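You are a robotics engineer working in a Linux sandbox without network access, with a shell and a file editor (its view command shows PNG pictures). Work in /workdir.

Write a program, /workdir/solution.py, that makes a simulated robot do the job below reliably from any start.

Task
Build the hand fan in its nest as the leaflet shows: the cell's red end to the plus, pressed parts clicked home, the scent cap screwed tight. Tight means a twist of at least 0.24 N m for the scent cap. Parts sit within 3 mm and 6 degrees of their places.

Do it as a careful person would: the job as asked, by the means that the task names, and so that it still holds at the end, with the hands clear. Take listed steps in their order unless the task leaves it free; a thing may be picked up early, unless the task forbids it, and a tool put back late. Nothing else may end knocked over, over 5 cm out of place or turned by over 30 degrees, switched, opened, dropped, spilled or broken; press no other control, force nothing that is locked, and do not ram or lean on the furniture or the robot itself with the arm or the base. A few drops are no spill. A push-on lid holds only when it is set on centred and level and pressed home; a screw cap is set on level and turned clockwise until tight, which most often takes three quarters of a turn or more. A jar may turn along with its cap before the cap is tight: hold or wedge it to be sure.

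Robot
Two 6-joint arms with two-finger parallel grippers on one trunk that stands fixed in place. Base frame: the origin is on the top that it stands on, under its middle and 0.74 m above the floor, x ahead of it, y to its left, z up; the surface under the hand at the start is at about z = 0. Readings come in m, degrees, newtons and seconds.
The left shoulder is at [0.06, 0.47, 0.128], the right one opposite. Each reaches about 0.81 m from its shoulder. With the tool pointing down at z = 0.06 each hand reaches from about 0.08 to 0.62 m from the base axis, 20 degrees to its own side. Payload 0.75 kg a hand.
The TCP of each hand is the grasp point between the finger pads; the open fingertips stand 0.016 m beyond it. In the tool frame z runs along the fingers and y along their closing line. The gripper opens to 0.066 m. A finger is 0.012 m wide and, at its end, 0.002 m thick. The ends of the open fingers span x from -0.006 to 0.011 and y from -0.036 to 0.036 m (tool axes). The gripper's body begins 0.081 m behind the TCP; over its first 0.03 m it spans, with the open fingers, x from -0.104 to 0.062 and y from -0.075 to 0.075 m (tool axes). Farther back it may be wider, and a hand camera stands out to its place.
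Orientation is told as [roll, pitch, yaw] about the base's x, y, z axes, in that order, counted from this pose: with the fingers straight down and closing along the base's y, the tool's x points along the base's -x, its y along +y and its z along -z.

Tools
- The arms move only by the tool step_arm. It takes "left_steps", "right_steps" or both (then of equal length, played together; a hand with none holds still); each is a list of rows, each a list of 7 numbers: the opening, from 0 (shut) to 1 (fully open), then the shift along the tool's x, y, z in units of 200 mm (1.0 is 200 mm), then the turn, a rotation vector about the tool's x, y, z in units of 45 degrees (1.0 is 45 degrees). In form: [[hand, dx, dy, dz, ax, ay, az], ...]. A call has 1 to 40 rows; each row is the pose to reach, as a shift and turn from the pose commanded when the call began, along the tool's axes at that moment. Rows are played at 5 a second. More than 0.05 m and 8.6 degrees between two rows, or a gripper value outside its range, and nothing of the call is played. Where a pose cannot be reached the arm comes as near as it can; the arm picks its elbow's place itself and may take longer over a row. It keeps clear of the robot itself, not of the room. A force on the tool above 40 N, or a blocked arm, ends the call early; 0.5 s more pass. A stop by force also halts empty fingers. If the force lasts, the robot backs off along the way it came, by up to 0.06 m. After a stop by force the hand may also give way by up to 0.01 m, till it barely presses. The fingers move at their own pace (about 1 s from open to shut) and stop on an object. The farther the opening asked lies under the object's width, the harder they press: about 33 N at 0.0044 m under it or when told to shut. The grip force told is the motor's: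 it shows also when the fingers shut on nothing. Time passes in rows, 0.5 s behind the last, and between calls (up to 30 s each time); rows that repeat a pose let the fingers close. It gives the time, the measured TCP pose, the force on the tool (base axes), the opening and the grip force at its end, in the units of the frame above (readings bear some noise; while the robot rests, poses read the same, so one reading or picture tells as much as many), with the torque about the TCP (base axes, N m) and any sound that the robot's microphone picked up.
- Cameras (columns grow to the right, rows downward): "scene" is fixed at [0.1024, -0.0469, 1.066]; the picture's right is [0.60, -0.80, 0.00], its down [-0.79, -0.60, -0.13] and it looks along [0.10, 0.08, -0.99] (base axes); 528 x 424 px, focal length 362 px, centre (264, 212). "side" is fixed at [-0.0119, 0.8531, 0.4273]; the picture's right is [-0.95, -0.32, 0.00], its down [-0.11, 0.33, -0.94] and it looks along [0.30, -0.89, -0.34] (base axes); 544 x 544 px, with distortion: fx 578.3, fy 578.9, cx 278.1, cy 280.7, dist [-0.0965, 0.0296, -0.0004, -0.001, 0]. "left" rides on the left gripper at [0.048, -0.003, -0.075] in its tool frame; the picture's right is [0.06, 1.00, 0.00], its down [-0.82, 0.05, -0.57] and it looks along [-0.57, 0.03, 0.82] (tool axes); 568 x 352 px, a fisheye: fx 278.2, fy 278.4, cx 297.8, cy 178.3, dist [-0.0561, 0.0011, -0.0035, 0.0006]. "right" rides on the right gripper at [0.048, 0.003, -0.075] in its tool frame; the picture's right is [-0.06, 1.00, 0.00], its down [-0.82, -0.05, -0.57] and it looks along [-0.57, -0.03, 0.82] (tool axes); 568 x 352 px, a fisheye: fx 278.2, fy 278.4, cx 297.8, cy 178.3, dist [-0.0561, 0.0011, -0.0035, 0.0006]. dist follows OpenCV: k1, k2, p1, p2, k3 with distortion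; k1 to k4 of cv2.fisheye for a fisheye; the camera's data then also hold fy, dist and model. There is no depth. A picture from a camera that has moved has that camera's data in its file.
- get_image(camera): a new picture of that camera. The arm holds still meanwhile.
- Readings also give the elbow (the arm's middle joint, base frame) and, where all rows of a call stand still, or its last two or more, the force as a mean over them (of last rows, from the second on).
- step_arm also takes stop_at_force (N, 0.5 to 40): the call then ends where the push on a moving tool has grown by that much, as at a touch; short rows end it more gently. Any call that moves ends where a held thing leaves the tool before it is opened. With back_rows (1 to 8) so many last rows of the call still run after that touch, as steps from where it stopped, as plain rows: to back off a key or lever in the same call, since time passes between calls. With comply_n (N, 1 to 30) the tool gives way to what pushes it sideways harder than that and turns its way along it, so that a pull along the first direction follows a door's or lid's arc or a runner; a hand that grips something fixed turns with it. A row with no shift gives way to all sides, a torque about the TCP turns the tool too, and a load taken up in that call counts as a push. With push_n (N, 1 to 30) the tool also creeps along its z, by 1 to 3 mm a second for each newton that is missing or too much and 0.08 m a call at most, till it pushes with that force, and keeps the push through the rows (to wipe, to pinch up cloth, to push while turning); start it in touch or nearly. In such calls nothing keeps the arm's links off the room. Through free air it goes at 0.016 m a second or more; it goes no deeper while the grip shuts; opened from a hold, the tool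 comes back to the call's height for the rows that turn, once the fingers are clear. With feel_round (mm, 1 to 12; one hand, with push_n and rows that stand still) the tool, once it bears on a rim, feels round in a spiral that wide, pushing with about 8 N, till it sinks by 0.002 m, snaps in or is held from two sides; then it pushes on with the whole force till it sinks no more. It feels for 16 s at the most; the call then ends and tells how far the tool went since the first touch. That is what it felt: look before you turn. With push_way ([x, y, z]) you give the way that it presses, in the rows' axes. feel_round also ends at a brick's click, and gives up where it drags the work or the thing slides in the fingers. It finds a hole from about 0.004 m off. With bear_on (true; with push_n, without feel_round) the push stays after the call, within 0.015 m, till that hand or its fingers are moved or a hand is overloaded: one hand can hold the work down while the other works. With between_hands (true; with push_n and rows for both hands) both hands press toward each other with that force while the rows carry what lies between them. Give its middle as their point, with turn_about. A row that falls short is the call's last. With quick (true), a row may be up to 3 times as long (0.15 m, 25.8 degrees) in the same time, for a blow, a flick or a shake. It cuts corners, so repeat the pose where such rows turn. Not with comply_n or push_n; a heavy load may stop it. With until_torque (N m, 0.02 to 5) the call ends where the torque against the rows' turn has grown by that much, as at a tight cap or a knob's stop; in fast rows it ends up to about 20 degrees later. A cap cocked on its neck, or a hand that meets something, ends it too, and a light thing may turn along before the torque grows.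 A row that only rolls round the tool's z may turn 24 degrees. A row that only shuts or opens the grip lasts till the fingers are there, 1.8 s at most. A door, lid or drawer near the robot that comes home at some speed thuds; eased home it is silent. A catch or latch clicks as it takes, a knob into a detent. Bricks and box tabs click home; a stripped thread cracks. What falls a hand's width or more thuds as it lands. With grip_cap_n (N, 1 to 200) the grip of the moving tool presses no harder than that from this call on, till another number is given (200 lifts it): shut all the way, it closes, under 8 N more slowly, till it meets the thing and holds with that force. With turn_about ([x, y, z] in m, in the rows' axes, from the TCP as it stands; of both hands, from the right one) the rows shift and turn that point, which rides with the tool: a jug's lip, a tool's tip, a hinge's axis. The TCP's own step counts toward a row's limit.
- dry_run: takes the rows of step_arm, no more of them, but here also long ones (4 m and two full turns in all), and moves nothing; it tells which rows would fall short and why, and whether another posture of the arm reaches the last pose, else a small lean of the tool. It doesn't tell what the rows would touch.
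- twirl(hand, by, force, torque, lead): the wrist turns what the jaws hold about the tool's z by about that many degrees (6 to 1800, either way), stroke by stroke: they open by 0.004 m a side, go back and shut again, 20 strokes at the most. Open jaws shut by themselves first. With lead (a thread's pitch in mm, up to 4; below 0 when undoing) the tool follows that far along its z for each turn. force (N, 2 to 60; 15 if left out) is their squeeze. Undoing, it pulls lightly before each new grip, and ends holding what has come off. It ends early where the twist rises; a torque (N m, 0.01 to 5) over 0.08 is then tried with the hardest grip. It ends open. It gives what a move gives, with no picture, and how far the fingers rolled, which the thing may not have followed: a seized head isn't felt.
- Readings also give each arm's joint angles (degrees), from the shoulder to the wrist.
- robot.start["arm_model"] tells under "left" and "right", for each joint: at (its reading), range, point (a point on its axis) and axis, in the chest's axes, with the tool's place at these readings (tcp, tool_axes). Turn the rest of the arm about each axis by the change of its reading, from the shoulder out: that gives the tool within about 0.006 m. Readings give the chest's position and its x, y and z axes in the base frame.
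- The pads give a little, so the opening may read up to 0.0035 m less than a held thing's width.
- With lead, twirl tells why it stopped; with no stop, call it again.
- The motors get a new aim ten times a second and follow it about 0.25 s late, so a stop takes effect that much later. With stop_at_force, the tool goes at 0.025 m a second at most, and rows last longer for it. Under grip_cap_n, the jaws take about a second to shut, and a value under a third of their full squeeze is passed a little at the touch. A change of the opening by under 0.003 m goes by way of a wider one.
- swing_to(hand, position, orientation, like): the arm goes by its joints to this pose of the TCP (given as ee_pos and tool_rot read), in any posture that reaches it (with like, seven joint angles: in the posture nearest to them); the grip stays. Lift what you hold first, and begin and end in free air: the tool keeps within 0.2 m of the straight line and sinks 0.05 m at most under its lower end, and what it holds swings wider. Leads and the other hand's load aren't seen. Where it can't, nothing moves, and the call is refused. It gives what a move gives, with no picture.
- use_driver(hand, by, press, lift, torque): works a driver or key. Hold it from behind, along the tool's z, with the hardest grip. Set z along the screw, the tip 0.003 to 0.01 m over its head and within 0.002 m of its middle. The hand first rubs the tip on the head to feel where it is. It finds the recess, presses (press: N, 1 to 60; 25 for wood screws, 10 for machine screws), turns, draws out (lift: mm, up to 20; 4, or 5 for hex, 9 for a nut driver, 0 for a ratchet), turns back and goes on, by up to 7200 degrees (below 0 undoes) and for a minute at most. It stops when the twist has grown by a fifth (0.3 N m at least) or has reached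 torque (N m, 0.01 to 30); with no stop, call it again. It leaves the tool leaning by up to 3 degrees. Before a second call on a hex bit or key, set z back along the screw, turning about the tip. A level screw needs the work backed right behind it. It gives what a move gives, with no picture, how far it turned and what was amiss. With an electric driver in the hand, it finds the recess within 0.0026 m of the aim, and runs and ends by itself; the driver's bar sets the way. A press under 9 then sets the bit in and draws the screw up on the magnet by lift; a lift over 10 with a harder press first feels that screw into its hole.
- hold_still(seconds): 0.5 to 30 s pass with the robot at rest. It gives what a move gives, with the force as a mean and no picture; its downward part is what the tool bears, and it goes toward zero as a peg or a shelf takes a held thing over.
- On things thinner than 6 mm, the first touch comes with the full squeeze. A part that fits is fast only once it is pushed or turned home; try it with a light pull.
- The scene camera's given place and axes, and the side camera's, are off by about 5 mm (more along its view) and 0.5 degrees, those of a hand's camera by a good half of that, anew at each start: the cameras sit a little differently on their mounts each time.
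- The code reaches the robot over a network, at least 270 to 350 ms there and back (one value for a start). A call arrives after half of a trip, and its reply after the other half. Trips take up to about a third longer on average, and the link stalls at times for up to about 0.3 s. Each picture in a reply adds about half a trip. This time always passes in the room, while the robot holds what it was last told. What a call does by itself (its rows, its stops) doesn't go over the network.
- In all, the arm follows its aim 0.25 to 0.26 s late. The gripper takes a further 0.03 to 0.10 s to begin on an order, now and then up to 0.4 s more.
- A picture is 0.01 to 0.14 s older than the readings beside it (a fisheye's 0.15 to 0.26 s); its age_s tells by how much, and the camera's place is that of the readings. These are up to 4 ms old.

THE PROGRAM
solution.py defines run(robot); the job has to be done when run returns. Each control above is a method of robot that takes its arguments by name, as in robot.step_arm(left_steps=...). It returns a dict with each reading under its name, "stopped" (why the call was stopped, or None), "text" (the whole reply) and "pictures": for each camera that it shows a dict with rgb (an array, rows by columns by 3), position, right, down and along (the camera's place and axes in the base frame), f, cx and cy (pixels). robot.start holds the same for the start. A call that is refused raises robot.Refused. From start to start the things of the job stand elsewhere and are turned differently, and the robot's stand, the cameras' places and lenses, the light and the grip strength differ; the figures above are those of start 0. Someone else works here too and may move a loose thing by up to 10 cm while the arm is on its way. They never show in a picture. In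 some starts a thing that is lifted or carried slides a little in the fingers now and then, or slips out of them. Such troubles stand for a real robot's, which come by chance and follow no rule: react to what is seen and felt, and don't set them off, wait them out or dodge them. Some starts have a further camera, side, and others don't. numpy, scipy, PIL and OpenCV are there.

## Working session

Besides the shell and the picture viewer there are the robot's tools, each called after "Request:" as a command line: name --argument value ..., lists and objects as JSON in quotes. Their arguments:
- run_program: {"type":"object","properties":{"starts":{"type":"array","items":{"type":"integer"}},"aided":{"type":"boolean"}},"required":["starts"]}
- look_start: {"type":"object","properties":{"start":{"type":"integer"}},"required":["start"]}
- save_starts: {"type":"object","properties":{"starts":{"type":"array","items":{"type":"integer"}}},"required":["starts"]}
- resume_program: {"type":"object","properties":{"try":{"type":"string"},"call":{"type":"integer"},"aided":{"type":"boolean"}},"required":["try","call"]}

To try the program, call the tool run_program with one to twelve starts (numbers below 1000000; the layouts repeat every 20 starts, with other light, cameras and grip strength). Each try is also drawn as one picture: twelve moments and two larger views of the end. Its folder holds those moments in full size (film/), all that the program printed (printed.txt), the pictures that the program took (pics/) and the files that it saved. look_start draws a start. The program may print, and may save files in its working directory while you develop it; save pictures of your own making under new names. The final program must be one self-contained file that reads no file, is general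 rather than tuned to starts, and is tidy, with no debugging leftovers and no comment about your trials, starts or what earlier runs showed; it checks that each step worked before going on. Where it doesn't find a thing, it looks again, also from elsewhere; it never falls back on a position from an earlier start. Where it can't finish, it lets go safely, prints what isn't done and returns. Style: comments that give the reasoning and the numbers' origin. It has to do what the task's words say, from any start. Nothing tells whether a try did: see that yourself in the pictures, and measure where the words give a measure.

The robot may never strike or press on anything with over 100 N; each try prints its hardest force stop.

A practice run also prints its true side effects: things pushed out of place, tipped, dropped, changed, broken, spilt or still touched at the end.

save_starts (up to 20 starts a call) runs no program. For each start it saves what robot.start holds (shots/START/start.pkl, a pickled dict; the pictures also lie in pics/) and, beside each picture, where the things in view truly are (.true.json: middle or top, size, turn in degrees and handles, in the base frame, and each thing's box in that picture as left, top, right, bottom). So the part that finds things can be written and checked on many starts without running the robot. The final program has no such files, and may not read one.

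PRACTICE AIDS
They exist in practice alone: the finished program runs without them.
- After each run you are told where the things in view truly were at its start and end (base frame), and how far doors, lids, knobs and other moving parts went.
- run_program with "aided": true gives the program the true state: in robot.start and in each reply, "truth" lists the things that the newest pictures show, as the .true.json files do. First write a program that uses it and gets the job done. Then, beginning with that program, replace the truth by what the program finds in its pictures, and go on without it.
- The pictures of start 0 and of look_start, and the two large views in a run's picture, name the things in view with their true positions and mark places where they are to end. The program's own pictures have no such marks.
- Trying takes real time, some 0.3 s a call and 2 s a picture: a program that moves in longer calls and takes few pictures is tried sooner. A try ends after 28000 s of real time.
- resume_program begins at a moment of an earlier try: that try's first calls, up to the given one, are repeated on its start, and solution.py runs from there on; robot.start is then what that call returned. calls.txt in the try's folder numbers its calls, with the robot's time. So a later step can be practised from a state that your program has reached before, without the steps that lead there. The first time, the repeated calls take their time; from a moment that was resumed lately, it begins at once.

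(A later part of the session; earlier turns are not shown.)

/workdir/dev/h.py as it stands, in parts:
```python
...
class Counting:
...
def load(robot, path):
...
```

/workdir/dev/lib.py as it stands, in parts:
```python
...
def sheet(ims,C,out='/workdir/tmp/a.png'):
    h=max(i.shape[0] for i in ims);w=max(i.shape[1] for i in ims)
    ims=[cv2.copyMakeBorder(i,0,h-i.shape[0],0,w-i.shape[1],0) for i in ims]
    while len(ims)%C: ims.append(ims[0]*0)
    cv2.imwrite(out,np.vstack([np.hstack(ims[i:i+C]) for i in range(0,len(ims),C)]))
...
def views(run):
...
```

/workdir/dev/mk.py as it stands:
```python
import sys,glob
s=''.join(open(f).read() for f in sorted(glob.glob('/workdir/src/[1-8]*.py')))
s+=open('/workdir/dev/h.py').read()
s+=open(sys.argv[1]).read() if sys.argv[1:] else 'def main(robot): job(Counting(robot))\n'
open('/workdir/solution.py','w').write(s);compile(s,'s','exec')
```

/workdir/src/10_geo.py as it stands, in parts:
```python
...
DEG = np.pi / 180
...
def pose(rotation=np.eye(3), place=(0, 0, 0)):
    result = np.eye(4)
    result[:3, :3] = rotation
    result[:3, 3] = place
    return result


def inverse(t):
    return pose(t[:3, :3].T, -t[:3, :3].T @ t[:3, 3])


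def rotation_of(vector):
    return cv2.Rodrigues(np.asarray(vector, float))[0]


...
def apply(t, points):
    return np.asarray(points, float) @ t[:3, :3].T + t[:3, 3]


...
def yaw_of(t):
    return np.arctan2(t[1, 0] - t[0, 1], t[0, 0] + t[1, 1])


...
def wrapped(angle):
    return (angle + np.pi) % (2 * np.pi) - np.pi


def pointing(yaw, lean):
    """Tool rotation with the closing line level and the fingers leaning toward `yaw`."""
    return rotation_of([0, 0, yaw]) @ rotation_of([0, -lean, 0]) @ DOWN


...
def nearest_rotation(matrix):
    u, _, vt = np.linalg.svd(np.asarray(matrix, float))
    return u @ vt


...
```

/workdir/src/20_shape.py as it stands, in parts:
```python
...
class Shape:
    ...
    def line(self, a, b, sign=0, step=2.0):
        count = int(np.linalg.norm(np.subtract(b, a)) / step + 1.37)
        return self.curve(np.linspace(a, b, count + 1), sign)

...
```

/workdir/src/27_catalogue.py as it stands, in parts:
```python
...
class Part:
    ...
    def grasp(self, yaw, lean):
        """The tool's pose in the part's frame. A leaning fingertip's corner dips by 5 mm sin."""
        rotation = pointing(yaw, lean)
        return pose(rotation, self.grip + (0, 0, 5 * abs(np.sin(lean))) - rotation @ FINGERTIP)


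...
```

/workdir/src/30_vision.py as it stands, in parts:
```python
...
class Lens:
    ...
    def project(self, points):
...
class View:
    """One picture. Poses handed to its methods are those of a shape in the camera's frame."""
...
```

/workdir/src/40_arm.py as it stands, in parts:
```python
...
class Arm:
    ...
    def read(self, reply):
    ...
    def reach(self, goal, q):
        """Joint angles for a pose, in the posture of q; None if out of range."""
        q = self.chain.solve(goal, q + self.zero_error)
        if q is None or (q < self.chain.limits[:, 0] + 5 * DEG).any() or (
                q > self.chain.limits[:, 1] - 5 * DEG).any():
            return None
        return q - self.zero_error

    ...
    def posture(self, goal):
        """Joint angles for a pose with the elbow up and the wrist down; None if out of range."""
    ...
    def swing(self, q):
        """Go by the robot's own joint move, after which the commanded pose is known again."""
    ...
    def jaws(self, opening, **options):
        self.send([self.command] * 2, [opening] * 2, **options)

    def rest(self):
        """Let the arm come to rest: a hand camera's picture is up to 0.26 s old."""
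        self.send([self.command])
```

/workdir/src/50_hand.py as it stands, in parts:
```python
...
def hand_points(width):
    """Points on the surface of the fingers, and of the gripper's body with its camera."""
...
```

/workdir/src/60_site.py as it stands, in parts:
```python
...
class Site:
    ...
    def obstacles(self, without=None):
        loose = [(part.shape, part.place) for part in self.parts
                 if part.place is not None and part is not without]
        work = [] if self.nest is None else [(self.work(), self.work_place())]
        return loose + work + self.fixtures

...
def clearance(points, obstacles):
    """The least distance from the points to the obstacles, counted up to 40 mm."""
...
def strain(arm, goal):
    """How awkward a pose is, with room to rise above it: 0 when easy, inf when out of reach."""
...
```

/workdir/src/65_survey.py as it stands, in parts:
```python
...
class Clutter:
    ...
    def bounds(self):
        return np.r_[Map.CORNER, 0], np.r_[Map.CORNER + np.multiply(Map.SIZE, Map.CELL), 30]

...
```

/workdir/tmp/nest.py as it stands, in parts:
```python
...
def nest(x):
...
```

View /workdir/tmp/a.png

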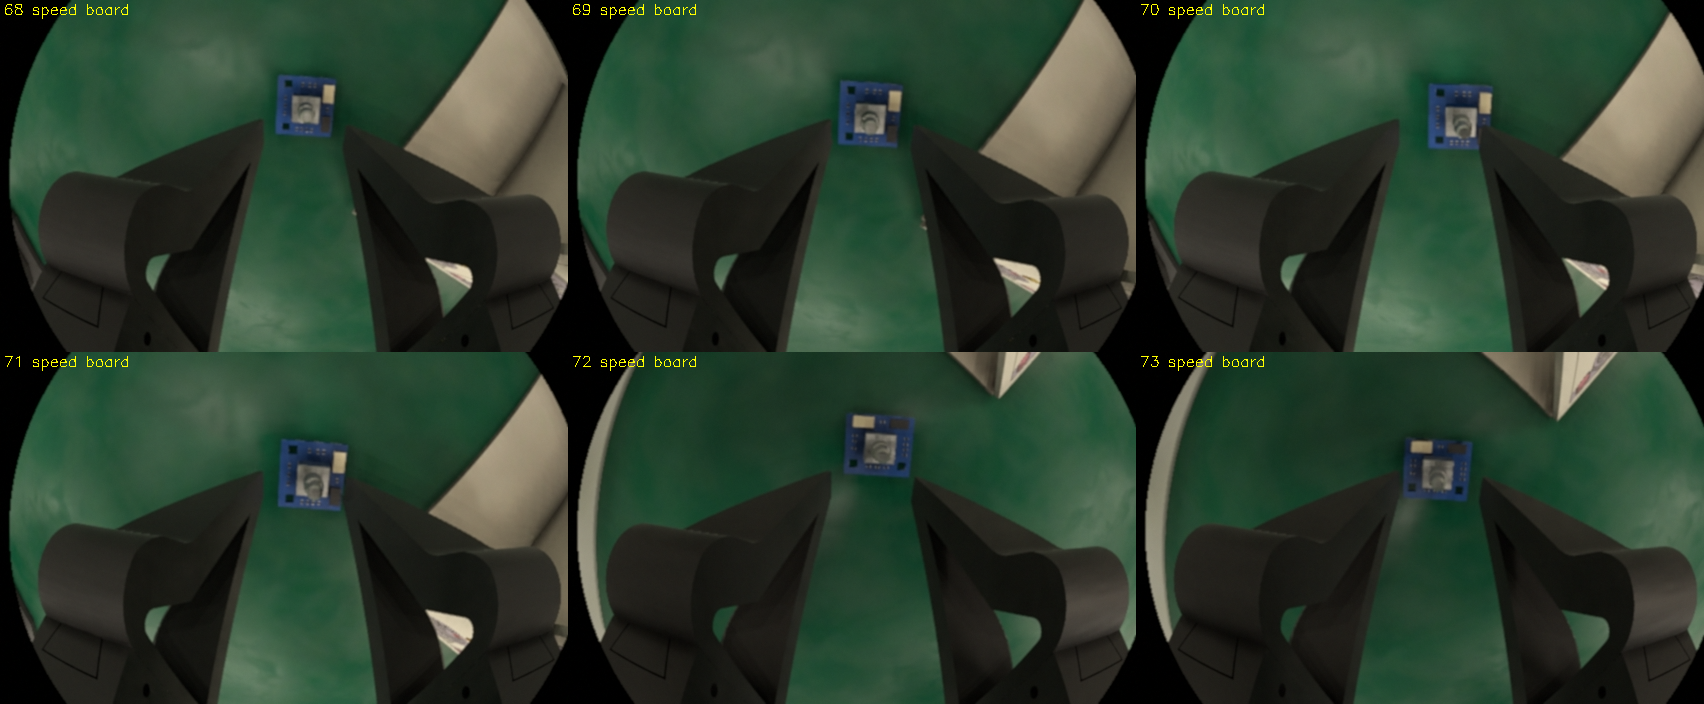

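```bash
cd /workdir && cat >> dev/lib.py <<'E'
def state(run, tag):
    st=pickle.load(open(glob.glob(f'/workdir/runs/{run}*/state_{tag}.pkl')[0],'rb'))
    class R: pass
    r=R(); r.start=st['start']; site=Site(r)
    for a,d in zip(site.arms,st['arms']): a.__dict__.update(d)
    for p,(place,fitted,seat) in zip(site.parts,st['parts']): p.place,p.fitted=place,fitted
    site.nest,site.fixtures=st['nest'],[]
    for kind,d,p in st['fixtures']:
        s=object.__new__(globals()[kind]); s.__dict__.update(d); site.fixtures.append((s,p))
    return site
E
cat > tmp/v2.py <<'E'
exec(open('/workdir/dev/lib.py').read())
for run in ('026_start49','026_start41','026_start40','026_start48'):
    site=state(run,'done3'); print(run,site.nest[:2,3])
    for s,p in site.fixtures: print('  ',type(s).__name__,s.bounds()[0],s.bounds()[1],p[:3,3],np.degrees(yaw_of(p)))
    for v in views(run):
        t=[t for t in v.truth if 'leaflet' in t['name']]
        if t: print('  true',np.array(t[0]['centre'])*1000,t[0]['yaw']);break
site=state('026_start41','done3'); part=site.parts[4]; arm=site.arms[0]; print(part.place[:3,3],np.degrees(yaw_of(part.place)))
f,b=hand_points(part.width+8)
for lean in (0,10,-10,20,-20,30,-30,40):
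  for yaw in part.grip_yaws:
    tool=part.place@part.grasp(yaw,lean*DEG); q=arm.posture(tool)
    print(lean,round(np.degrees(wrapped(yaw+yaw_of(part.place)))),'%.1f'%strain(arm,tool),None if q is None else np.degrees(q).round(),[round(clearance(apply(tool,b),[o])) for o in site.fixtures],round(clearance(apply(tool,f),site.obstacles(part))))
E
python3 tmp/v2.py; grep -A32 "## handle cover" runs/026_start49/notes.txt | cut -c1-150
```

```text
026_start49 [301.82 -61.06]
   Shape [-52. -52.   0.] [ 52.  52. 900.] [0. 0. 0.] 0.0
   Clutter [ -20. -700.    0.] [780. 650.  30.] [0. 0. 0.] 0.0
   Shape [  -1.62 -212.     -1.18] [194.41 212.   266.53] [390.  -62.5   0. ] 0.0
   Shape [ 577.5 -900.     0. ] [777.5 900.  900. ] [0. 0. 0.] 0.0
  true [489. -60. 133.] -90.0
026_start41 [402.51  43.64]
   Shape [-52. -52.   0.] [ 52.  52. 900.] [0. 0. 0.] 0.0
   Clutter [ -20. -700.    0.] [780. 650.  30.] [0. 0. 0.] 0.0
   Shape [  -1.62 -212.     -1.18] [194.41 212.   266.53] [462.5  55.    0. ] -1.5000000000000002
   Shape [ 685. -900.    0.] [885. 900. 900.] [0. 0. 0.] 0.0
  true [560.  47. 133.] -92.0
026_start40 [447.83 -10.91]
   Shape [-52. -52.   0.] [ 52.  52. 900.] [0. 0. 0.] 0.0
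   Clutter [ -20. -700.    0.] [780. 650.  30.] [0. 0. 0.] 0.0
   Shape [  -1.62 -212.     -1.18] [194.41 212.   266.53] [535. -10.   0.] 0.0
   Shape [ 722.5 -900.     0. ] [922.5 900.  900. ] [0. 0. 0.] 0.0
  true [639. -10. 133.] -90.0
026_start48 [399.93 -59.8 ]
   Shape [-52. -52.   0.] [ 52.  52. 900.] [0. 0. 0.] 0.0
   Clutter [ -20. -700.    0.] [780. 650.  30.] [0. 0. 0.] 0.0
   Shape [  -1.62 -212.     -1.18] [194.41 212.   266.53] [485. -60.   0.] 0.0
   Shape [ 672.5 -900.     0. ] [872.5 900.  900. ] [0. 0. 0.] 0.0
  true [589. -60. 133.] -90.0
[555.32 317.58   0.  ] -108.72067204051518
0 -109 0.2 [ 16.  39.  71.   4.  71. -97.] [40, 40, -26, 40] 0
0 -19 0.0 [16. 40. 69.  4. 71. -7.] [40, 40, -23, 4] 0
0 71 0.1 [15. 39. 71.  4. 71. 83.] [40, 40, -25, 24] 0
0 161 inf None [40, 40, -19, 40] 0
10 -109 0.2 [  12.   40.   70.   15.   72. -104.] [40, 40, -20, 33] 0
10 -19 0.0 [16. 33. 83.  4. 55. -7.] [40, 40, -20, 21] 0
10 71 0.1 [20. 39. 71. -6. 71. 90.] [40, 40, -36, 30] 0
10 161 inf None [40, 40, -35, 30] 0
-10 -109 0.1 [ 20.  39.  71.  -7.  71. -89.] [40, 40, -36, 40] 0
-10 -19 0.6 [16. 49. 53.  4. 89. -7.] [40, 40, -30, -16] 3
-10 71 0.1 [11. 40. 70. 15. 72. 75.] [40, 40, -8, 17] 0
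-10 161 inf None [40, 40, -2, 40] 0
20 -109 0.3 [   8.   41.   69.   25.   75. -111.] [40, 40, -5, 27] 0
20 -19 0.0 [16. 27. 94.  5. 39. -8.] [40, 40, -5, 40] 0
20 71 0.2 [ 24.  40.  70. -17.  73.  98.] [40, 29, -32, 37] 0
20 161 inf None [40, 30, -42, -1] 3
-20 -109 0.1 [ 24.  41.  70. -17.  73. -82.] [40, 31, -33, 40] -4
-20 -19 inf None [40, 31, -44, -31] 1
-20 71 0.1 [ 7. 42. 69. 25. 75. 68.] [40, 31, 10, 12] 0
-20 161 inf None [40, 40, -1, 40] 0
30 -109 0.3 [   5.   44.   67.   34.   79. -117.] [40, 37, 0, 22] 0
30 -19 0.0 [ 15.  23. 104.   7.  23. -10.] [40, 40, -1, 40] 0
30 71 0.2 [ 27.  42.  69. -26.  76. 104.] [40, 14, -28, 40] -7
30 161 inf None [40, 15, -32, -35] 0
-30 -109 0.1 [ 28.  43.  69. -26.  76. -75.] [40, 8, -29, 40] -7
-30 -19 inf None [40, 8, -35, -43] -1
-30 71 0.0 [ 4. 44. 67. 34. 79. 62.] [40, 8, 29, 8] 0
-30 161 inf None [40, 40, 16, 40] 0
40 -109 0.4 [   1.   47.   65.   42.   84. -122.] [40, 21, 16, 18] 0
40 -19 inf None [40, 40, 16, 40] 0
40 71 0.2 [ 31.  45.  68. -35.  81. 109.] [40, 0, -32, 40] -7
40 161 inf None [40, 3, -32, -64] -2
## handle cover right True lean 0 [212.82 -61.71  39.1 ]
  v94 r handle cover sup 0.94 n 161 [ 1.69  1.32  0.61  0.08 -0.65 -0.08]  cover [ 330 -175   10] y-93 t0
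  v95 r handle cover sup 0.95 n 149 [-0.25 -0.15  0.04 -0.24  0.15  0.03]  cover [ 330 -175   10] y-93 t0
  miss [0.03 0.23 0.32] width 41.2 21.7
  v96 r handle cover held sup 0.97 n 128 [ 0.07 -0.06  0.53 -0.16  0.13 -0.21]  cover [ 330 -176   25] y-93 t0
  v97 r handle cover held sup 0.97 n 128 [-0.11  0.04  0.13  0.18 -0.15  0.  ]  cover [167  39  59] y-90 t0
  v98 r work sup 0.79 n 520 [-2.    0.1   0.34  0.27  0.12  0.29]
  peck (0, 0) [-0.37 -0.53 10.67]
    F 0 [0.85 1.42 9.77] [-2.5 -6.5 -0.1] []
    F 0 [-0.37 -0.34  6.99] [0.  1.4 2.6] []
    F 0 [-0.3  -0.33  5.39] [0.2 1.5 5.7] []
    press 2 [-0.56 -0.14  4.29] [1.1 1.6 6.3] []
    press 2 [-0.26 -0.18  3.3 ] [ 0.4 -0.2  5.8] []
    press 2 [-0.16 -0.19  3.09] [ 0.8 -1.8  8.1] []
    press 4 [-0.05 -0.04  2.99] [ 2.   3.7 13.2] []
    press 6 [0.08 0.21 2.88] [ 2.2  2.4 15.8] []
    press 8 [0.18 0.33 2.89] [ 0.9  2.1 18. ] []
    press 10 [0.3  0.38 2.89] [ 2.   1.8 18.4] []
    press 12 [0.23 0.22 2.78] [ 1.6  2.3 23.3] []
    press 14 [0.48 0.36 2.57] [ 1.6  0.9 23.4] []
   [559] step_arm None ['heard: snap']
    press 16 [ 0.49  0.31 -0.23] [ 1.6  0.8 22. ] ['snap']
    press 16 [ 0.47  0.41 -0.32] [ 0.7  1.5 27.1] ['snap']
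  v99 r work sup 0.65 n 333 [-1.13 -0.69  0.59  0.07  0.03 -0.23]
  v100 r seated sup 0.86 n 137 [-0.65  0.19  1.13  0.87 -1.    0.39]  cover [210 -60  45] y-90 t0
== checkpoint done6 call 566
  plan 0.07974151318171795 0.00160066119915544
## speed wheel right True lean 0 [245.82 -61.47  58.  ]
  v101 r speed wheel sup 0.96 n 83 [ 2.96  0.77  0.28 -0.16 -0.01  0.55]  wheel [132 -57   6] y111 t0
  v102 r speed wheel sup 0.84 n 82 [ 0.11  0.24  0.29  0.04  0.39 -0.02]  wheel [132 -57   6] y111 t0
  miss [-0.31  0.5   0.63] width 17.0 20.5
  v103 r speed wheel held sup 0.95 n 39 [-0.1  -0.01 -0.05  0.08  0.38  0.  ]  wheel [132 -57  21] y111 t1
  v104 r speed wheel held sup 0.90 n 39 [-0.45  0.1   1.36 -0.05 -0.1   0.  ]  wheel [ 164 -163   79] y171 t1
```

```bash
cd /workdir && ls runs/026_start49/ runs/026_start49/film | head -50; python3 - <<'E'
import cv2,numpy as np
a=cv2.imread('/workdir/start0/pics/000_side.png');b=cv2.imread('/workdir/start0/pics/000_scene.png')
a=cv2.resize(a,None,fx=1.7,fy=1.7,interpolation=cv2.INTER_CUBIC);b=cv2.resize(b,None,fx=a.shape[0]/b.shape[0],fy=a.shape[0]/b.shape[0],interpolation=cv2.INTER_CUBIC)
cv2.imwrite('/workdir/tmp/a.png',np.hstack([a,b[:a.shape[0]]]))
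E
```

```text
runs/026_start49/:
calls.txt
film
film.png
notes.txt
pics
printed.txt
solution.py
state_done0.pkl
state_done1.pkl
state_done10.pkl
state_done2.pkl
state_done3.pkl
state_done4.pkl
state_done5.pkl
state_done6.pkl
state_done7.pkl
state_done8.pkl
state_done9.pkl
views.pkl

runs/026_start49/film:
00_0s.png
01_38s.png
02_89s.png
03_132s.png
04_215s.png
05_304s.png
06_489s.png
07_694s.png
08_857s.png
09_1002s.png
10_1237s.png
11_1378s.png
```

View /workdir/tmp/a.png

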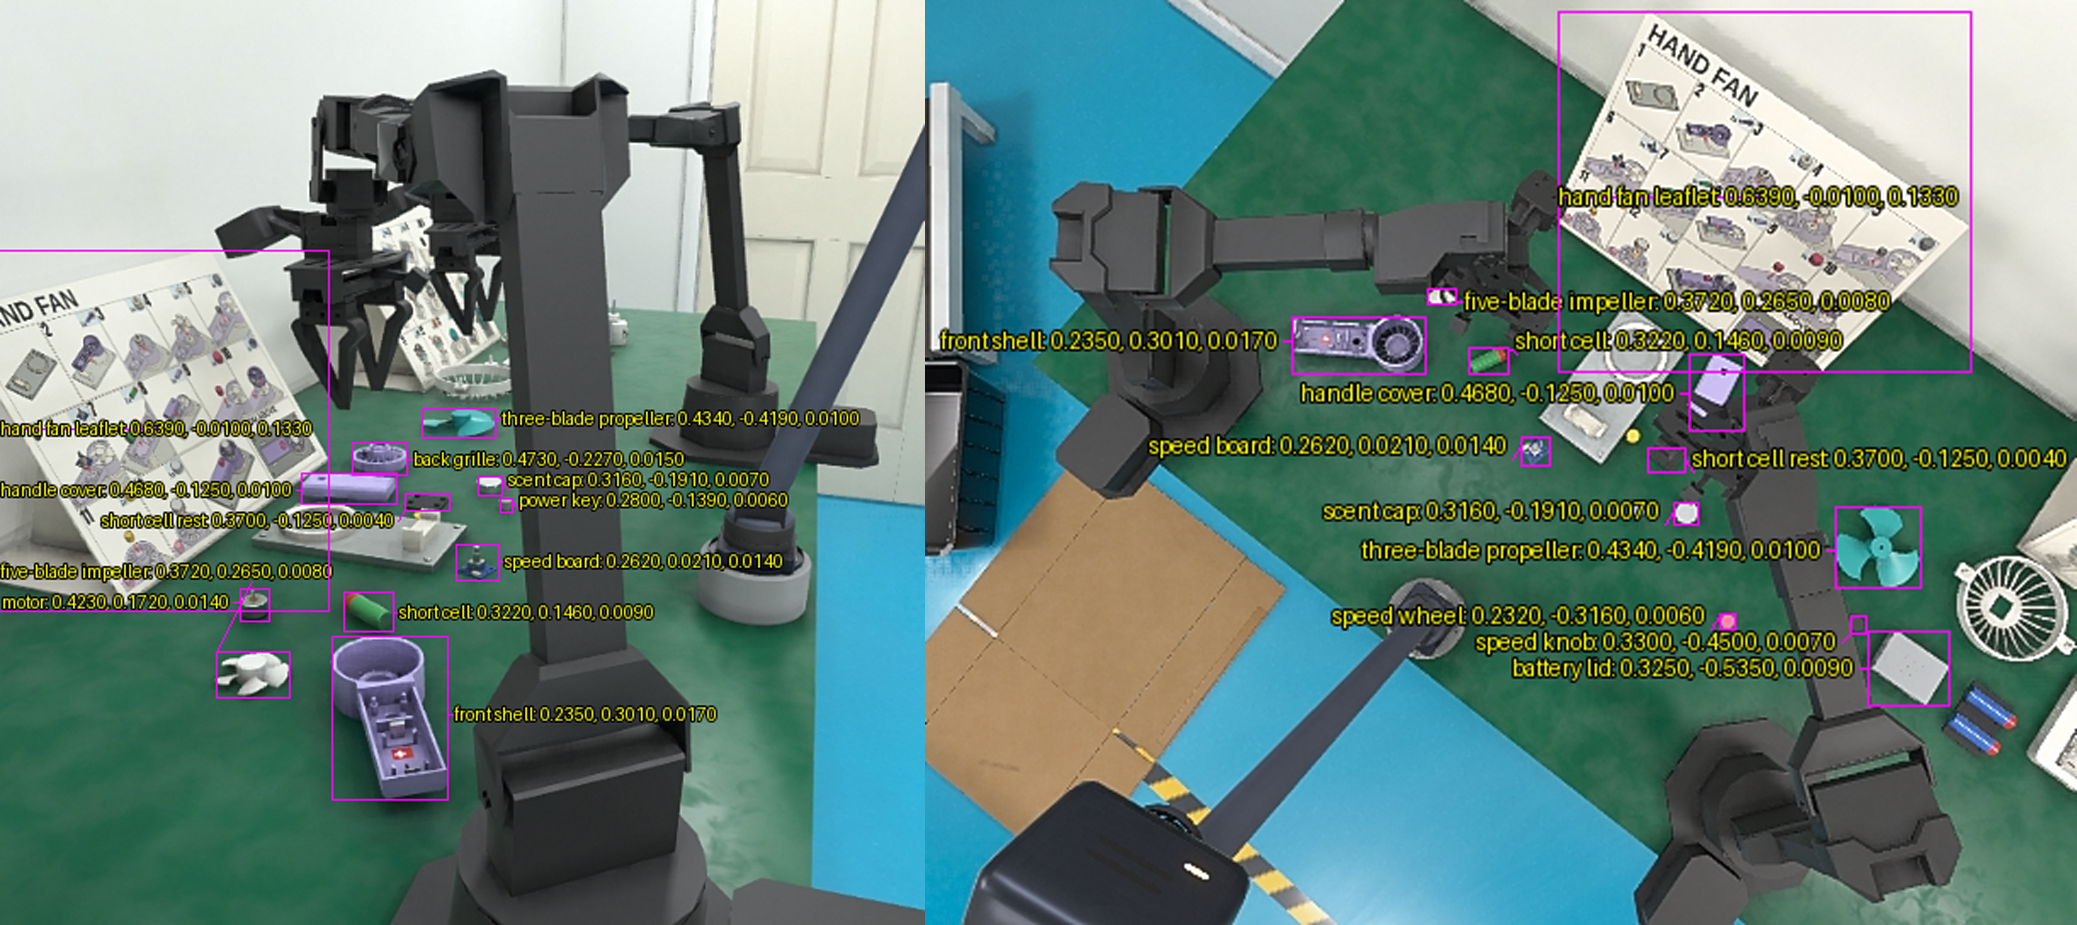

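```bash
cd /workdir && cat > dev/exp_hand.py <<'E'
def main(robot):
    r=Counting(robot); site=Site(r); arm=site.arms[0]; out=[]
    eye=np.array([-12,853,427.])
    def shot():
        arm.rest(); p=r.get_image(camera='side')['pictures']['side']; out.append((p,arm.tool(),arm.width))
    for w in (66.,20.):
      for yaw in (-50,-5,40,85):
        arm.swing(arm.posture(pose(pointing(yaw*DEG,0),(380,400,200)))); arm.jaws(w); shot()
    for roll in (0,90):
        g=pose(pointing(60*DEG,80*DEG)@rotation_of([0,0,roll*DEG]),(400,560,330)); q=arm.posture(g)
        if q is None: q=arm.reach(g,arm.q)
        if q is not None: arm.swing(q); shot()
    pickle.dump(out,open('hand.pkl','wb'))
E
python3 dev/mk.py dev/exp_hand.py
```

```text
(no output)
```

Request:
run_program --starts '[0]' --aided true

```text
start 0: the program ran to its end; ended at 46 s after 38 calls; force stops 0; side effects: none; picture: runs/027_start0/film.png
truly, at the start (base frame, m): front shell middle [0.235, 0.301, 0.017], turned -147.0 degrees; power key middle [0.28, -0.139, 0.006], turned 158.0 degrees; speed board middle [0.262, 0.021, 0.014], turned 163.0 degrees; scent pad middle [0.358, -0.074, 0.005], turned -142.0 degrees; motor middle [0.423, 0.172, 0.014], turned -49.0 degrees; five-blade impeller middle [0.372, 0.265, 0.008], turned 64.0 degrees; short cell middle [0.322, 0.146, 0.009], turned -118.0 degrees; handle cover middle [0.468, -0.125, 0.01], turned -81.0 degrees; speed wheel middle [0.232, -0.316, 0.006], turned -128.0 degrees; back grille middle [0.473, -0.227, 0.015], turned -76.0 degrees; scent cap middle [0.316, -0.191, 0.007], turned 106.0 degrees; short cell rest middle [0.37, -0.125, 0.004], turned 0.0 degrees; three-blade propeller middle [0.434, -0.419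, 0.01], turned -70.0 degrees; hand fan leaflet middle [0.639, -0.01, 0.133], turned -90.0 degrees; speed knob middle [0.33, -0.45, 0.007], turned -90.0 degrees; battery lid middle [0.325, -0.535, 0.009], turned -88.0 degrees
truly, at the end (base frame, m): front shell middle [0.235, 0.301, 0.017], turned -147.0 degrees; power key middle [0.28, -0.139, 0.006], turned 158.0 degrees; speed board middle [0.262, 0.021, 0.014], turned 163.0 degrees; scent pad middle [0.358, -0.074, 0.005], turned -142.0 degrees; motor middle [0.423, 0.172, 0.014], turned -49.0 degrees; five-blade impeller middle [0.372, 0.265, 0.008], turned 64.0 degrees; short cell middle [0.322, 0.146, 0.009], turned -118.0 degrees; handle cover middle [0.468, -0.125, 0.01], turned -81.0 degrees; speed wheel middle [0.232, -0.316, 0.006], turned -128.0 degrees; back grille middle [0.473, -0.227, 0.015], turned -76.0 degrees; scent cap middle [0.316, -0.191, 0.007], turned 106.0 degrees; short cell rest middle [0.37, -0.125, 0.004], turned 0.0 degrees; three-blade propeller middle [0.434, -0.419, 0.01], turned -70.0 degrees; hand fan leaflet middle [0.639, -0.01, 0.133], turned -90.0 degrees; speed knob middle [0.33, -0.45, 0.007], turned -90.0 degrees; battery lid middle [0.325, -0.535, 0.009], turned -88.0 degrees
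```

```bash
cd /workdir && cat > tmp/v3.py <<'E'
exec(open('/workdir/dev/lib.py').read())
D=pickle.load(open('/workdir/runs/027_start0/hand.pkl','rb')); ims=[]
for p,tool,w in D:
    cam=pose(nearest_rotation(np.transpose([p['right'],p['down'],p['along']])),1000*np.array(p['position']))
    v=View(p,cam); T=inverse(cam)@tool
    c=v.lens.project(apply(T,(0,0,-110))); h=150; s=470/(2*h)
    M=np.array([[s,0,-s*(c[0]-h)],[0,s,-s*(c[1]-h)]])
    o=cv2.warpAffine((255*(v.rgb[...,::-1]/255.)**.6).astype(np.uint8),M,(470,470),flags=cv2.INTER_CUBIC)
    def ln(a,b,col):
        a,b=(v.lens.project(apply(T,[a,b]))@M[:,:2].T+M[:,2]).round().astype(int); cv2.line(o,tuple(a.tolist()),tuple(b.tolist()),col,1,cv2.LINE_AA)
    for z in (-81,-111):
        C=[(-104,-75,z),(62,-75,z),(62,75,z),(-104,75,z)]
        for a,b in zip(C,C[1:]+C[:1]): ln(a,b,(0,0,255) if z==-81 else (0,255,255))
    ln((0,0,16),(0,0,-230),(255,0,0))
    ims.append(o)
sheet(ims,4); print(len(ims))
E
python3 tmp/v3.py
```

```text
10
```

View /workdir/tmp/a.png

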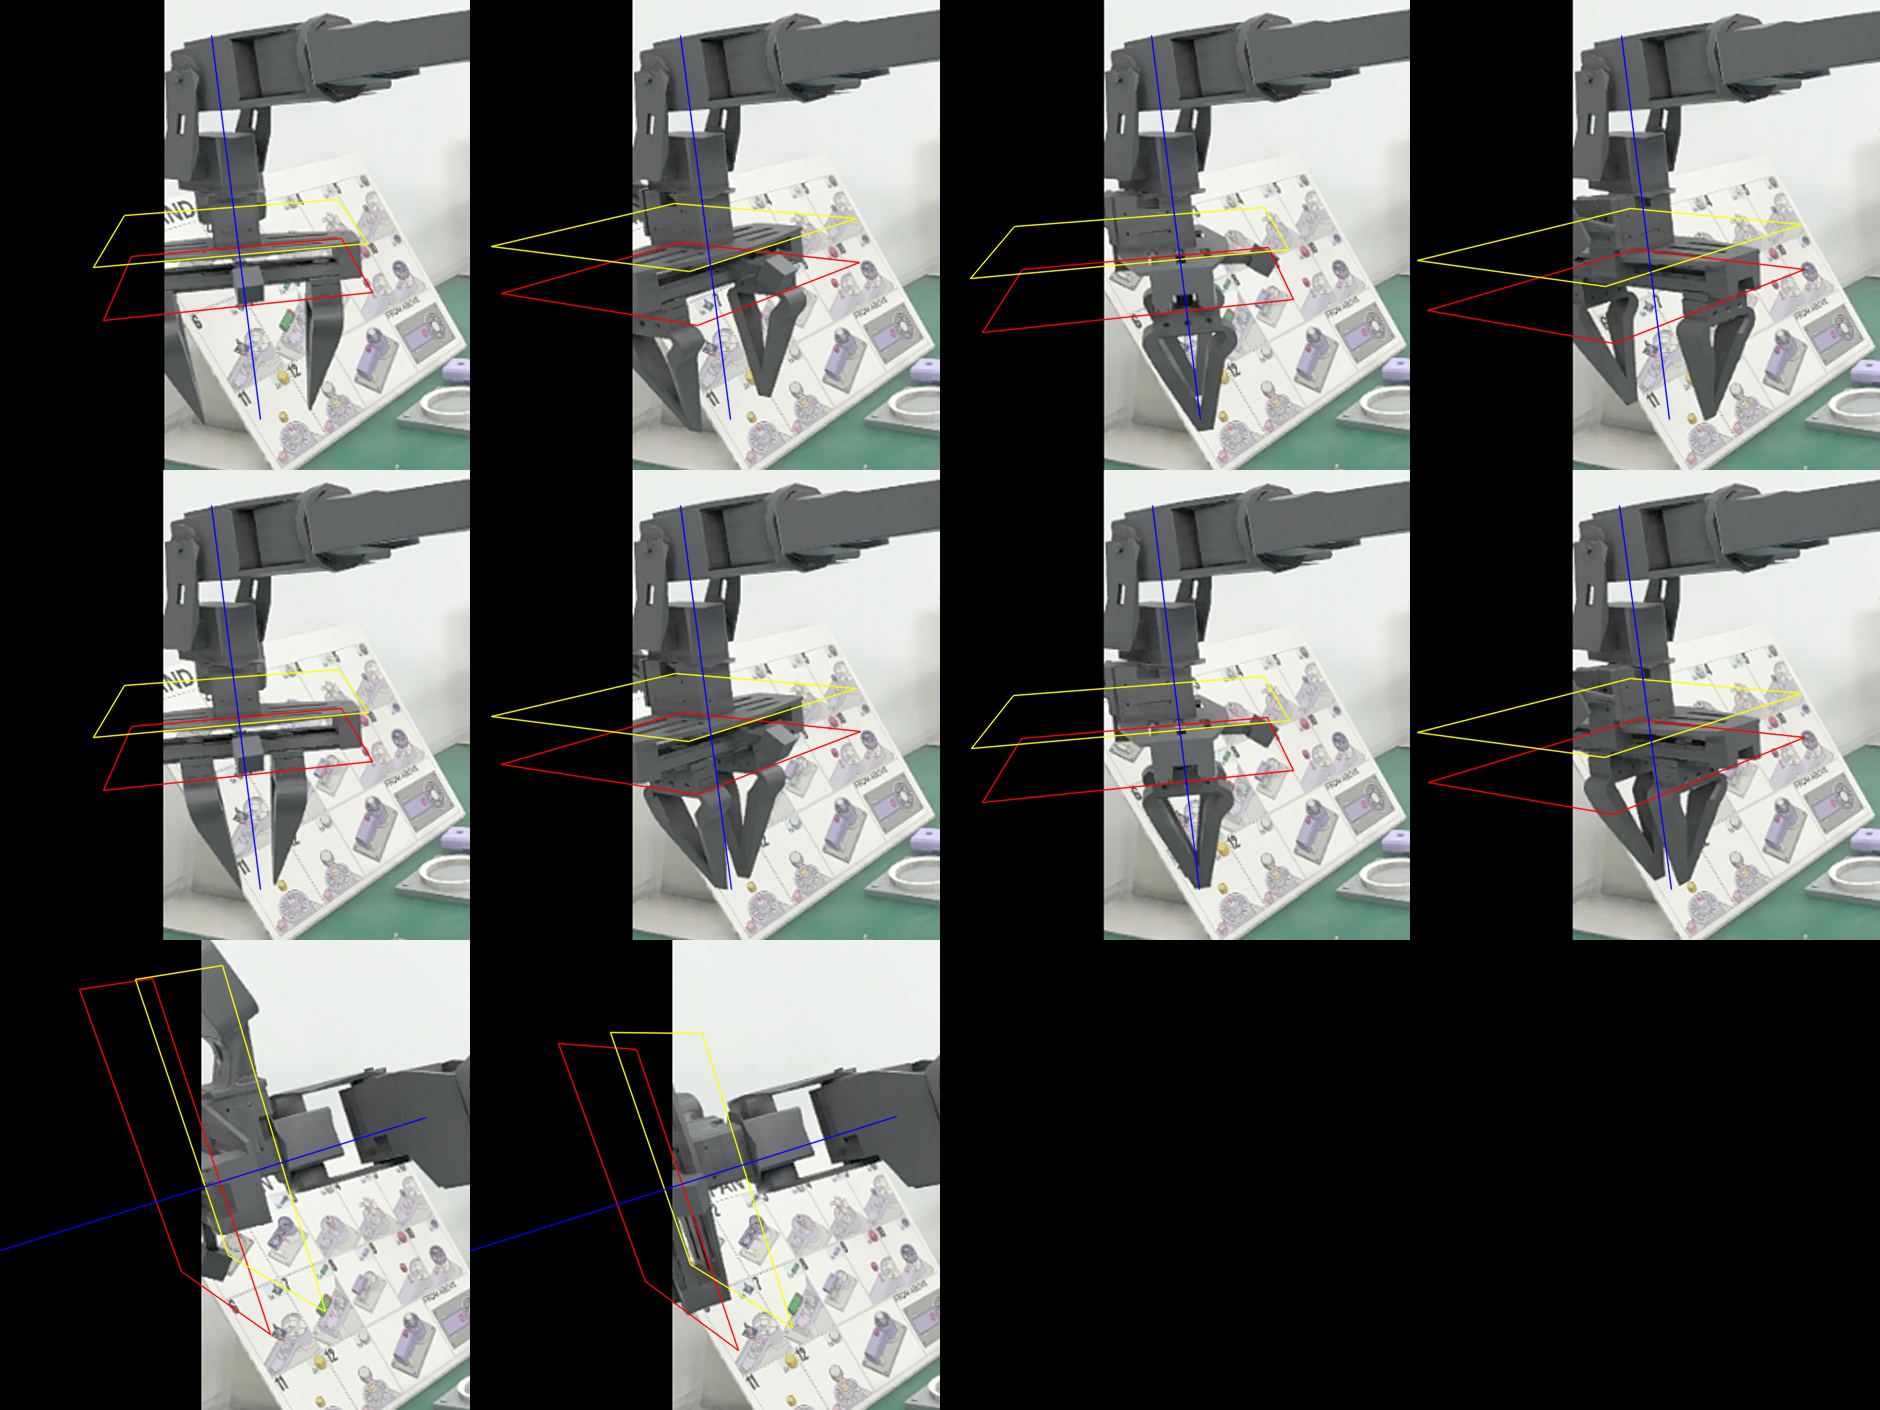

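```bash
cd /workdir && sed -i 's/(380,400,200)/(310,330,170)/; s/for w in (66.,20.)/for w in (66.,)/; s/(-50,-5,40,85)/(-95,-50,-5,40,85,130)/; s/(400,560,330)/(330,480,330)/' dev/exp_hand.py && sed -i 's/arm.swing(arm.posture(pose(pointing(yaw\*DEG,0),(310,330,170)))); arm.jaws(w); shot()/q=arm.posture(pose(pointing(yaw*DEG,0),(310,330,170)))\n        if q is not None: arm.swing(q); shot()/' dev/exp_hand.py && python3 dev/mk.py dev/exp_hand.py
```

```text
(no output)
```

Request:
run_program --starts '[0]' --aided true

```text
start 0: the program ran to its end; ended at 28 s after 24 calls; force stops 0; side effects: none; picture: runs/028_start0/film.png
truly, at the start (base frame, m): front shell middle [0.235, 0.301, 0.017], turned -147.0 degrees; power key middle [0.28, -0.139, 0.006], turned 158.0 degrees; speed board middle [0.262, 0.021, 0.014], turned 163.0 degrees; scent pad middle [0.358, -0.074, 0.005], turned -142.0 degrees; motor middle [0.423, 0.172, 0.014], turned -49.0 degrees; five-blade impeller middle [0.372, 0.265, 0.008], turned 64.0 degrees; short cell middle [0.322, 0.146, 0.009], turned -118.0 degrees; handle cover middle [0.468, -0.125, 0.01], turned -81.0 degrees; speed wheel middle [0.232, -0.316, 0.006], turned -128.0 degrees; back grille middle [0.473, -0.227, 0.015], turned -76.0 degrees; scent cap middle [0.316, -0.191, 0.007], turned 106.0 degrees; short cell rest middle [0.37, -0.125, 0.004], turned 0.0 degrees; three-blade propeller middle [0.434, -0.419, 0.01], turned -70.0 degrees; hand fan leaflet middle [0.639, -0.01, 0.133], turned -90.0 degrees; speed knob middle [0.33, -0.45, 0.007], turned -90.0 degrees; battery lid middle [0.325, -0.535, 0.009], turned -88.0 degrees
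truly, at the end (base frame, m): front shell middle [0.235, 0.301, 0.017], turned -147.0 degrees; power key middle [0.28, -0.139, 0.006], turned 158.0 degrees; speed board middle [0.262, 0.021, 0.014], turned 163.0 degrees; scent pad middle [0.358, -0.074, 0.005], turned -142.0 degrees; motor middle [0.423, 0.172, 0.014], turned -49.0 degrees; five-blade impeller middle [0.372, 0.265, 0.008], turned 64.0 degrees; short cell middle [0.322, 0.146, 0.009], turned -118.0 degrees; handle cover middle [0.468, -0.125, 0.01], turned -81.0 degrees; speed wheel middle [0.232, -0.316, 0.006], turned -128.0 degrees; back grille middle [0.473, -0.227, 0.015], turned -76.0 degrees; scent cap middle [0.316, -0.191, 0.007], turned 106.0 degrees; short cell rest middle [0.37, -0.125, 0.004], turned 0.0 degrees; three-blade propeller middle [0.434, -0.419, 0.01], turned -70.0 degrees; hand fan leaflet middle [0.639, -0.01, 0.133], turned -90.0 degrees; speed knob middle [0.33, -0.45, 0.007], turned -90.0 degrees; battery lid middle [0.325, -0.535, 0.009], turned -88.0 degrees
```

```bash
cd /workdir && cat > tmp/v3.py <<'E'
exec(open('/workdir/dev/lib.py').read())
D=pickle.load(open('/workdir/runs/028_start0/hand.pkl','rb')); ims=[]
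BOX=[(-27,27,-75,75,-100,-66),(35,62,-12,12,-92,-62),(-135,-25,-25,25,-150,-100),(-30,30,-30,30,-235,-100)]
for p,tool,w in D:
    cam=pose(nearest_rotation(np.transpose([p['right'],p['down'],p['along']])),1000*np.array(p['position']))
    v=View(p,cam); T=inverse(cam)@tool
    c=v.lens.project(apply(T,(-20,0,-110))); h=150; s=470/(2*h)
    M=np.array([[s,0,-s*(c[0]-h)],[0,s,-s*(c[1]-h)]])
    o=cv2.warpAffine((255*(v.rgb[...,::-1]/255.)**.6).astype(np.uint8),M,(470,470),flags=cv2.INTER_CUBIC)
    def ln(a,b,col):
        a,b=(v.lens.project(apply(T,[a,b]))@M[:,:2].T+M[:,2]).round().astype(int); cv2.line(o,tuple(a.tolist()),tuple(b.tolist()),col,1,cv2.LINE_AA)
    for B,col in zip(BOX,[(0,0,255),(0,255,255),(255,0,255),(255,0,0)]):
        C=list(itertools.product(B[:2],B[2:4],B[4:]))
        for a,b in itertools.combinations(C,2):
            if sum(np.not_equal(a,b))==1: ln(a,b,col)
    ln((3.8,-33,16),(3.8,33,16),(0,255,0))
    ims.append(o)
sheet(ims,4); print(len(ims))
E
python3 tmp/v3.py
```

```text
8
```

View /workdir/tmp/a.png

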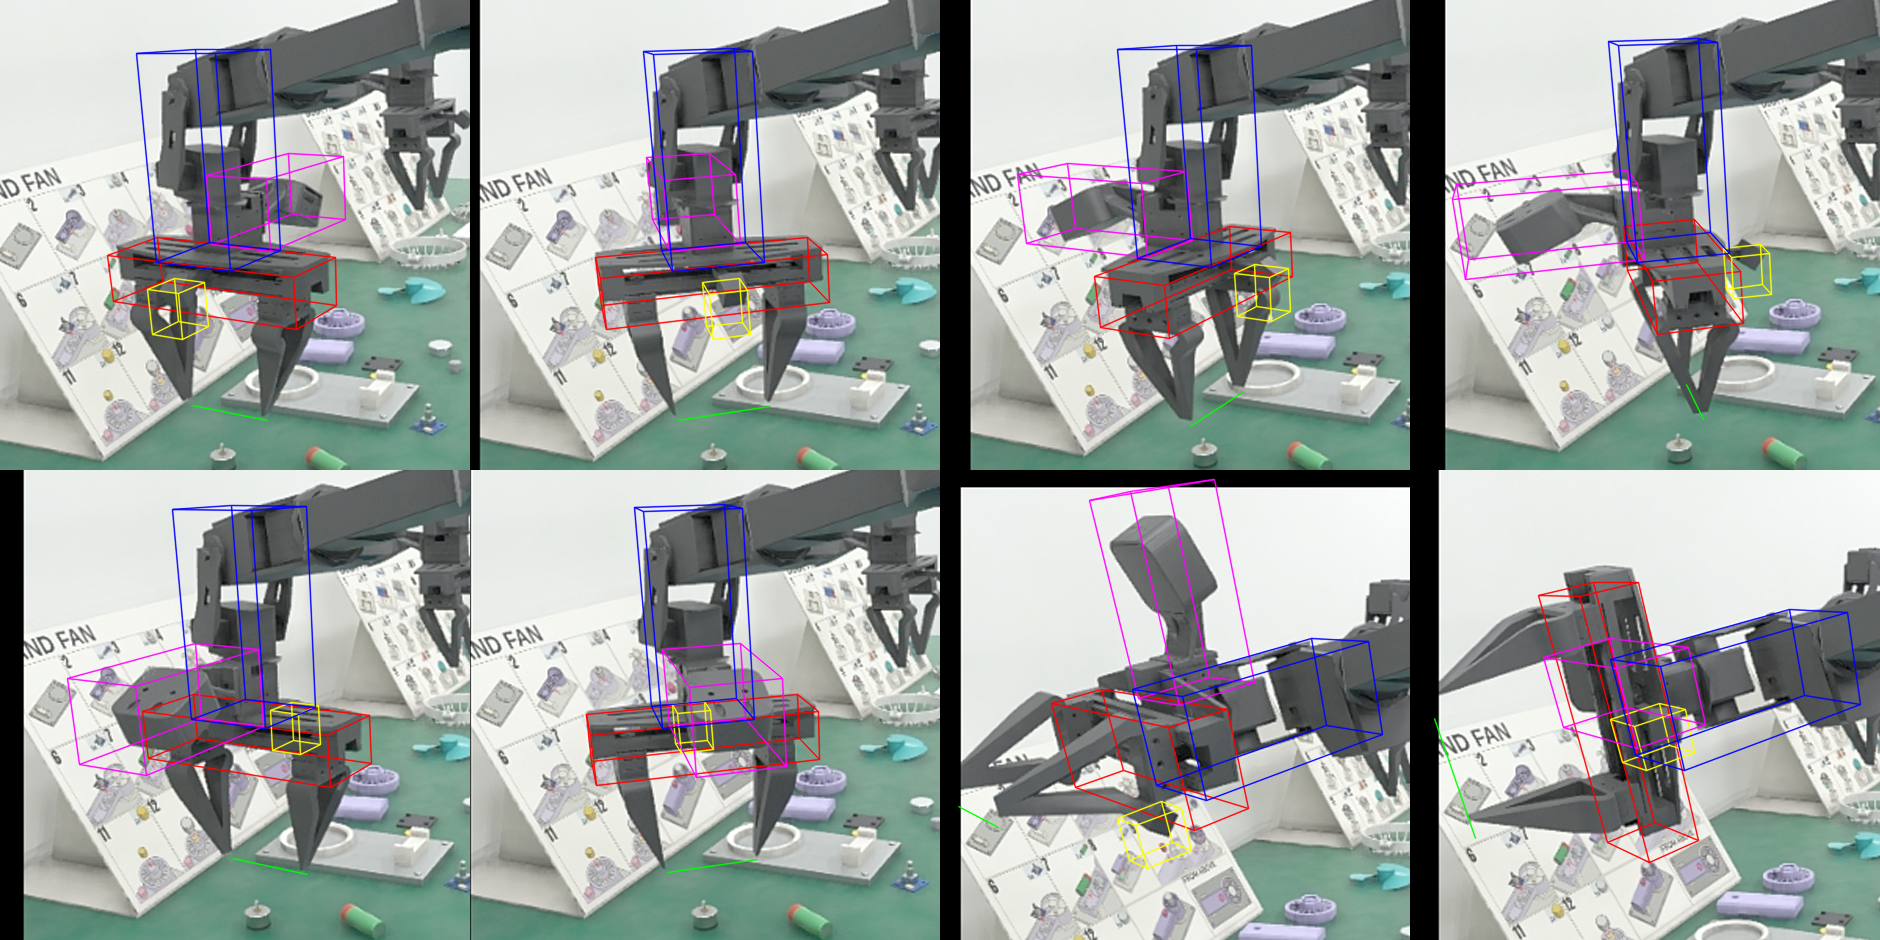

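```bash
cd /workdir && ls shots shots/0 shots/0/pics; python3 - <<'E'
import json,glob,numpy as np
for s in range(20):
    T={}
    for f in glob.glob(f'/workdir/shots/{s}/pics/*.true.json'):
        d=json.load(open(f)); d=d['things'] if isinstance(d,dict) else d
        for t in d: T[t['name']]=t
    names=['front shell','motor','five-blade impeller','power key','speed board','short cell','handle cover','speed wheel','back grille','scent pad','scent cap']
    print(s,[n for n in names if n not in T],[(n,(np.array(t['centre'][:2])*1000).round().tolist(),t['yaw']) for n,t in T.items() if 'leaflet' in n or 'nest' in n], len(T))
print(list(T)); print(T['motor'])
E
cat tmp/two2.py | head -30
```

```text
shots:
0
1
10
11
12
13
14
15
16
17
18
19
2
3
4
5
6
7
8
9

shots/0:
pics
start.pkl

shots/0/pics:
000_left.json
000_left.png
000_left.true.json
000_right.json
000_right.png
000_right.true.json
000_scene.json
000_scene.png
000_scene.true.json
000_side.json
000_side.png
000_side.true.json
0 [] [('hand fan leaflet', [639.0, -10.0], -90.0)] 16
1 [] [('hand fan leaflet', [560.0, 47.0], -92.0)] 15
2 [] [('hand fan leaflet', [589.0, 43.0], -89.0)] 15
3 [] [('hand fan leaflet', [634.0, -49.0], -91.0)] 16
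4 [] [('hand fan leaflet', [639.0, -60.0], -90.0)] 15
5 [] [('hand fan leaflet', [591.0, -3.0], -90.0)] 14
6 [] [('hand fan leaflet', [589.0, 105.0], -89.0)] 16
7 [] [('hand fan leaflet', [589.0, 40.0], -90.0)] 15
8 [] [('hand fan leaflet', [589.0, -60.0], -90.0)] 15
9 [] [('hand fan leaflet', [489.0, -60.0], -90.0)] 14
10 [] [('hand fan leaflet', [589.0, 40.0], -90.0)] 16
11 [] [('hand fan leaflet', [489.0, -60.0], -90.0)] 14
12 [] [('hand fan leaflet', [544.0, -46.0], -90.0)] 16
13 [] [('hand fan leaflet', [639.0, 40.0], -90.0)] 15
14 [] [('hand fan leaflet', [583.0, 77.0], -90.0)] 16
15 [] [('hand fan leaflet', [542.0, -40.0], -91.0)] 16
16 [] [('hand fan leaflet', [633.0, -99.0], -89.0)] 15
17 [] [('hand fan leaflet', [589.0, -60.0], -90.0)] 16
18 [] [('hand fan leaflet', [536.0, -143.0], -91.0)] 15
19 [] [('hand fan leaflet', [542.0, 91.0], -90.0)] 15
['front shell', 'power key', 'speed board', 'scent pad', 'motor', 'five-blade impeller', 'short cell', 'handle cover', 'speed wheel', 'back grille', 'scent cap', 'short cell rest', 'hand fan leaflet', 'three-blade propeller', 'speed knob']
{'name': 'motor', 'centre': [0.08, 0.186, 0.014], 'size': [0.024, 0.024, 0.027], 'yaw': 94.0, 'tilt': 0, 'foot_top_z': [0.0, 0.027], 'box': [267, -62, 286, -45]}
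exec(open('/workdir/tmp/two.py').read().split("for ring in")[0])
def H_(ring,yaw,lean,roll):
    Rm=pointing(yaw,lean*DEG)@rotation_of([0,0,roll*DEG]); p=apply(level(*ring,54,yaw),(-31,0,0)); return pose(Rm,p-Rm@FINGERTIP)
c=level(0,0,62.6)
for lt in (10,20,25,30,35):
    row=[]
    for lh in (45,50,55,60,65):
        P=apply(H_((0,0),np.pi,lh,90),HP); far=HP[:,2]<-20
        row.append((round(clearance(P[far],[(HS,c@cap.grasp(k*DEG,lt*DEG)) for k in (-20,0,20)])),round(P[far][:,2].min())))
    print(lt,row)
for ring in [(300,-60),(450,-110),(450,-60),(450,-10),(450,40),(450,90),(400,90),(300,90),(300,-110),(350,0)]:
  res=[]
  for turner,helper in (site.arms,site.arms[::-1]):
    for yaw in np.radians(range(0,360,10)):
        s=max(strain(turner,level(*ring,62.6)@cap.grasp(yaw+k*DEG,25*DEG)) for k in (-20,20))
        for roll in (90,-90):
            H=H_(ring,yaw+np.pi,55,roll); h=strain(helper,H)
            if s+h<9:
                q=helper.posture(H)/DEG; qt=turner.posture(level(*ring,62.6)@cap.grasp(yaw,25*DEG))/DEG
                res.append((s+h+(q[3]/90)**2+(25/q[4])**2+(qt[3]/90)**2,turner.side,round(yaw/DEG),roll,q.round(),qt.round()))
  res.sort(key=lambda r:r[0]); print(ring)
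  for r_ in res[:2]: print('   %.2f'%r_[0],*r_[1:])
```

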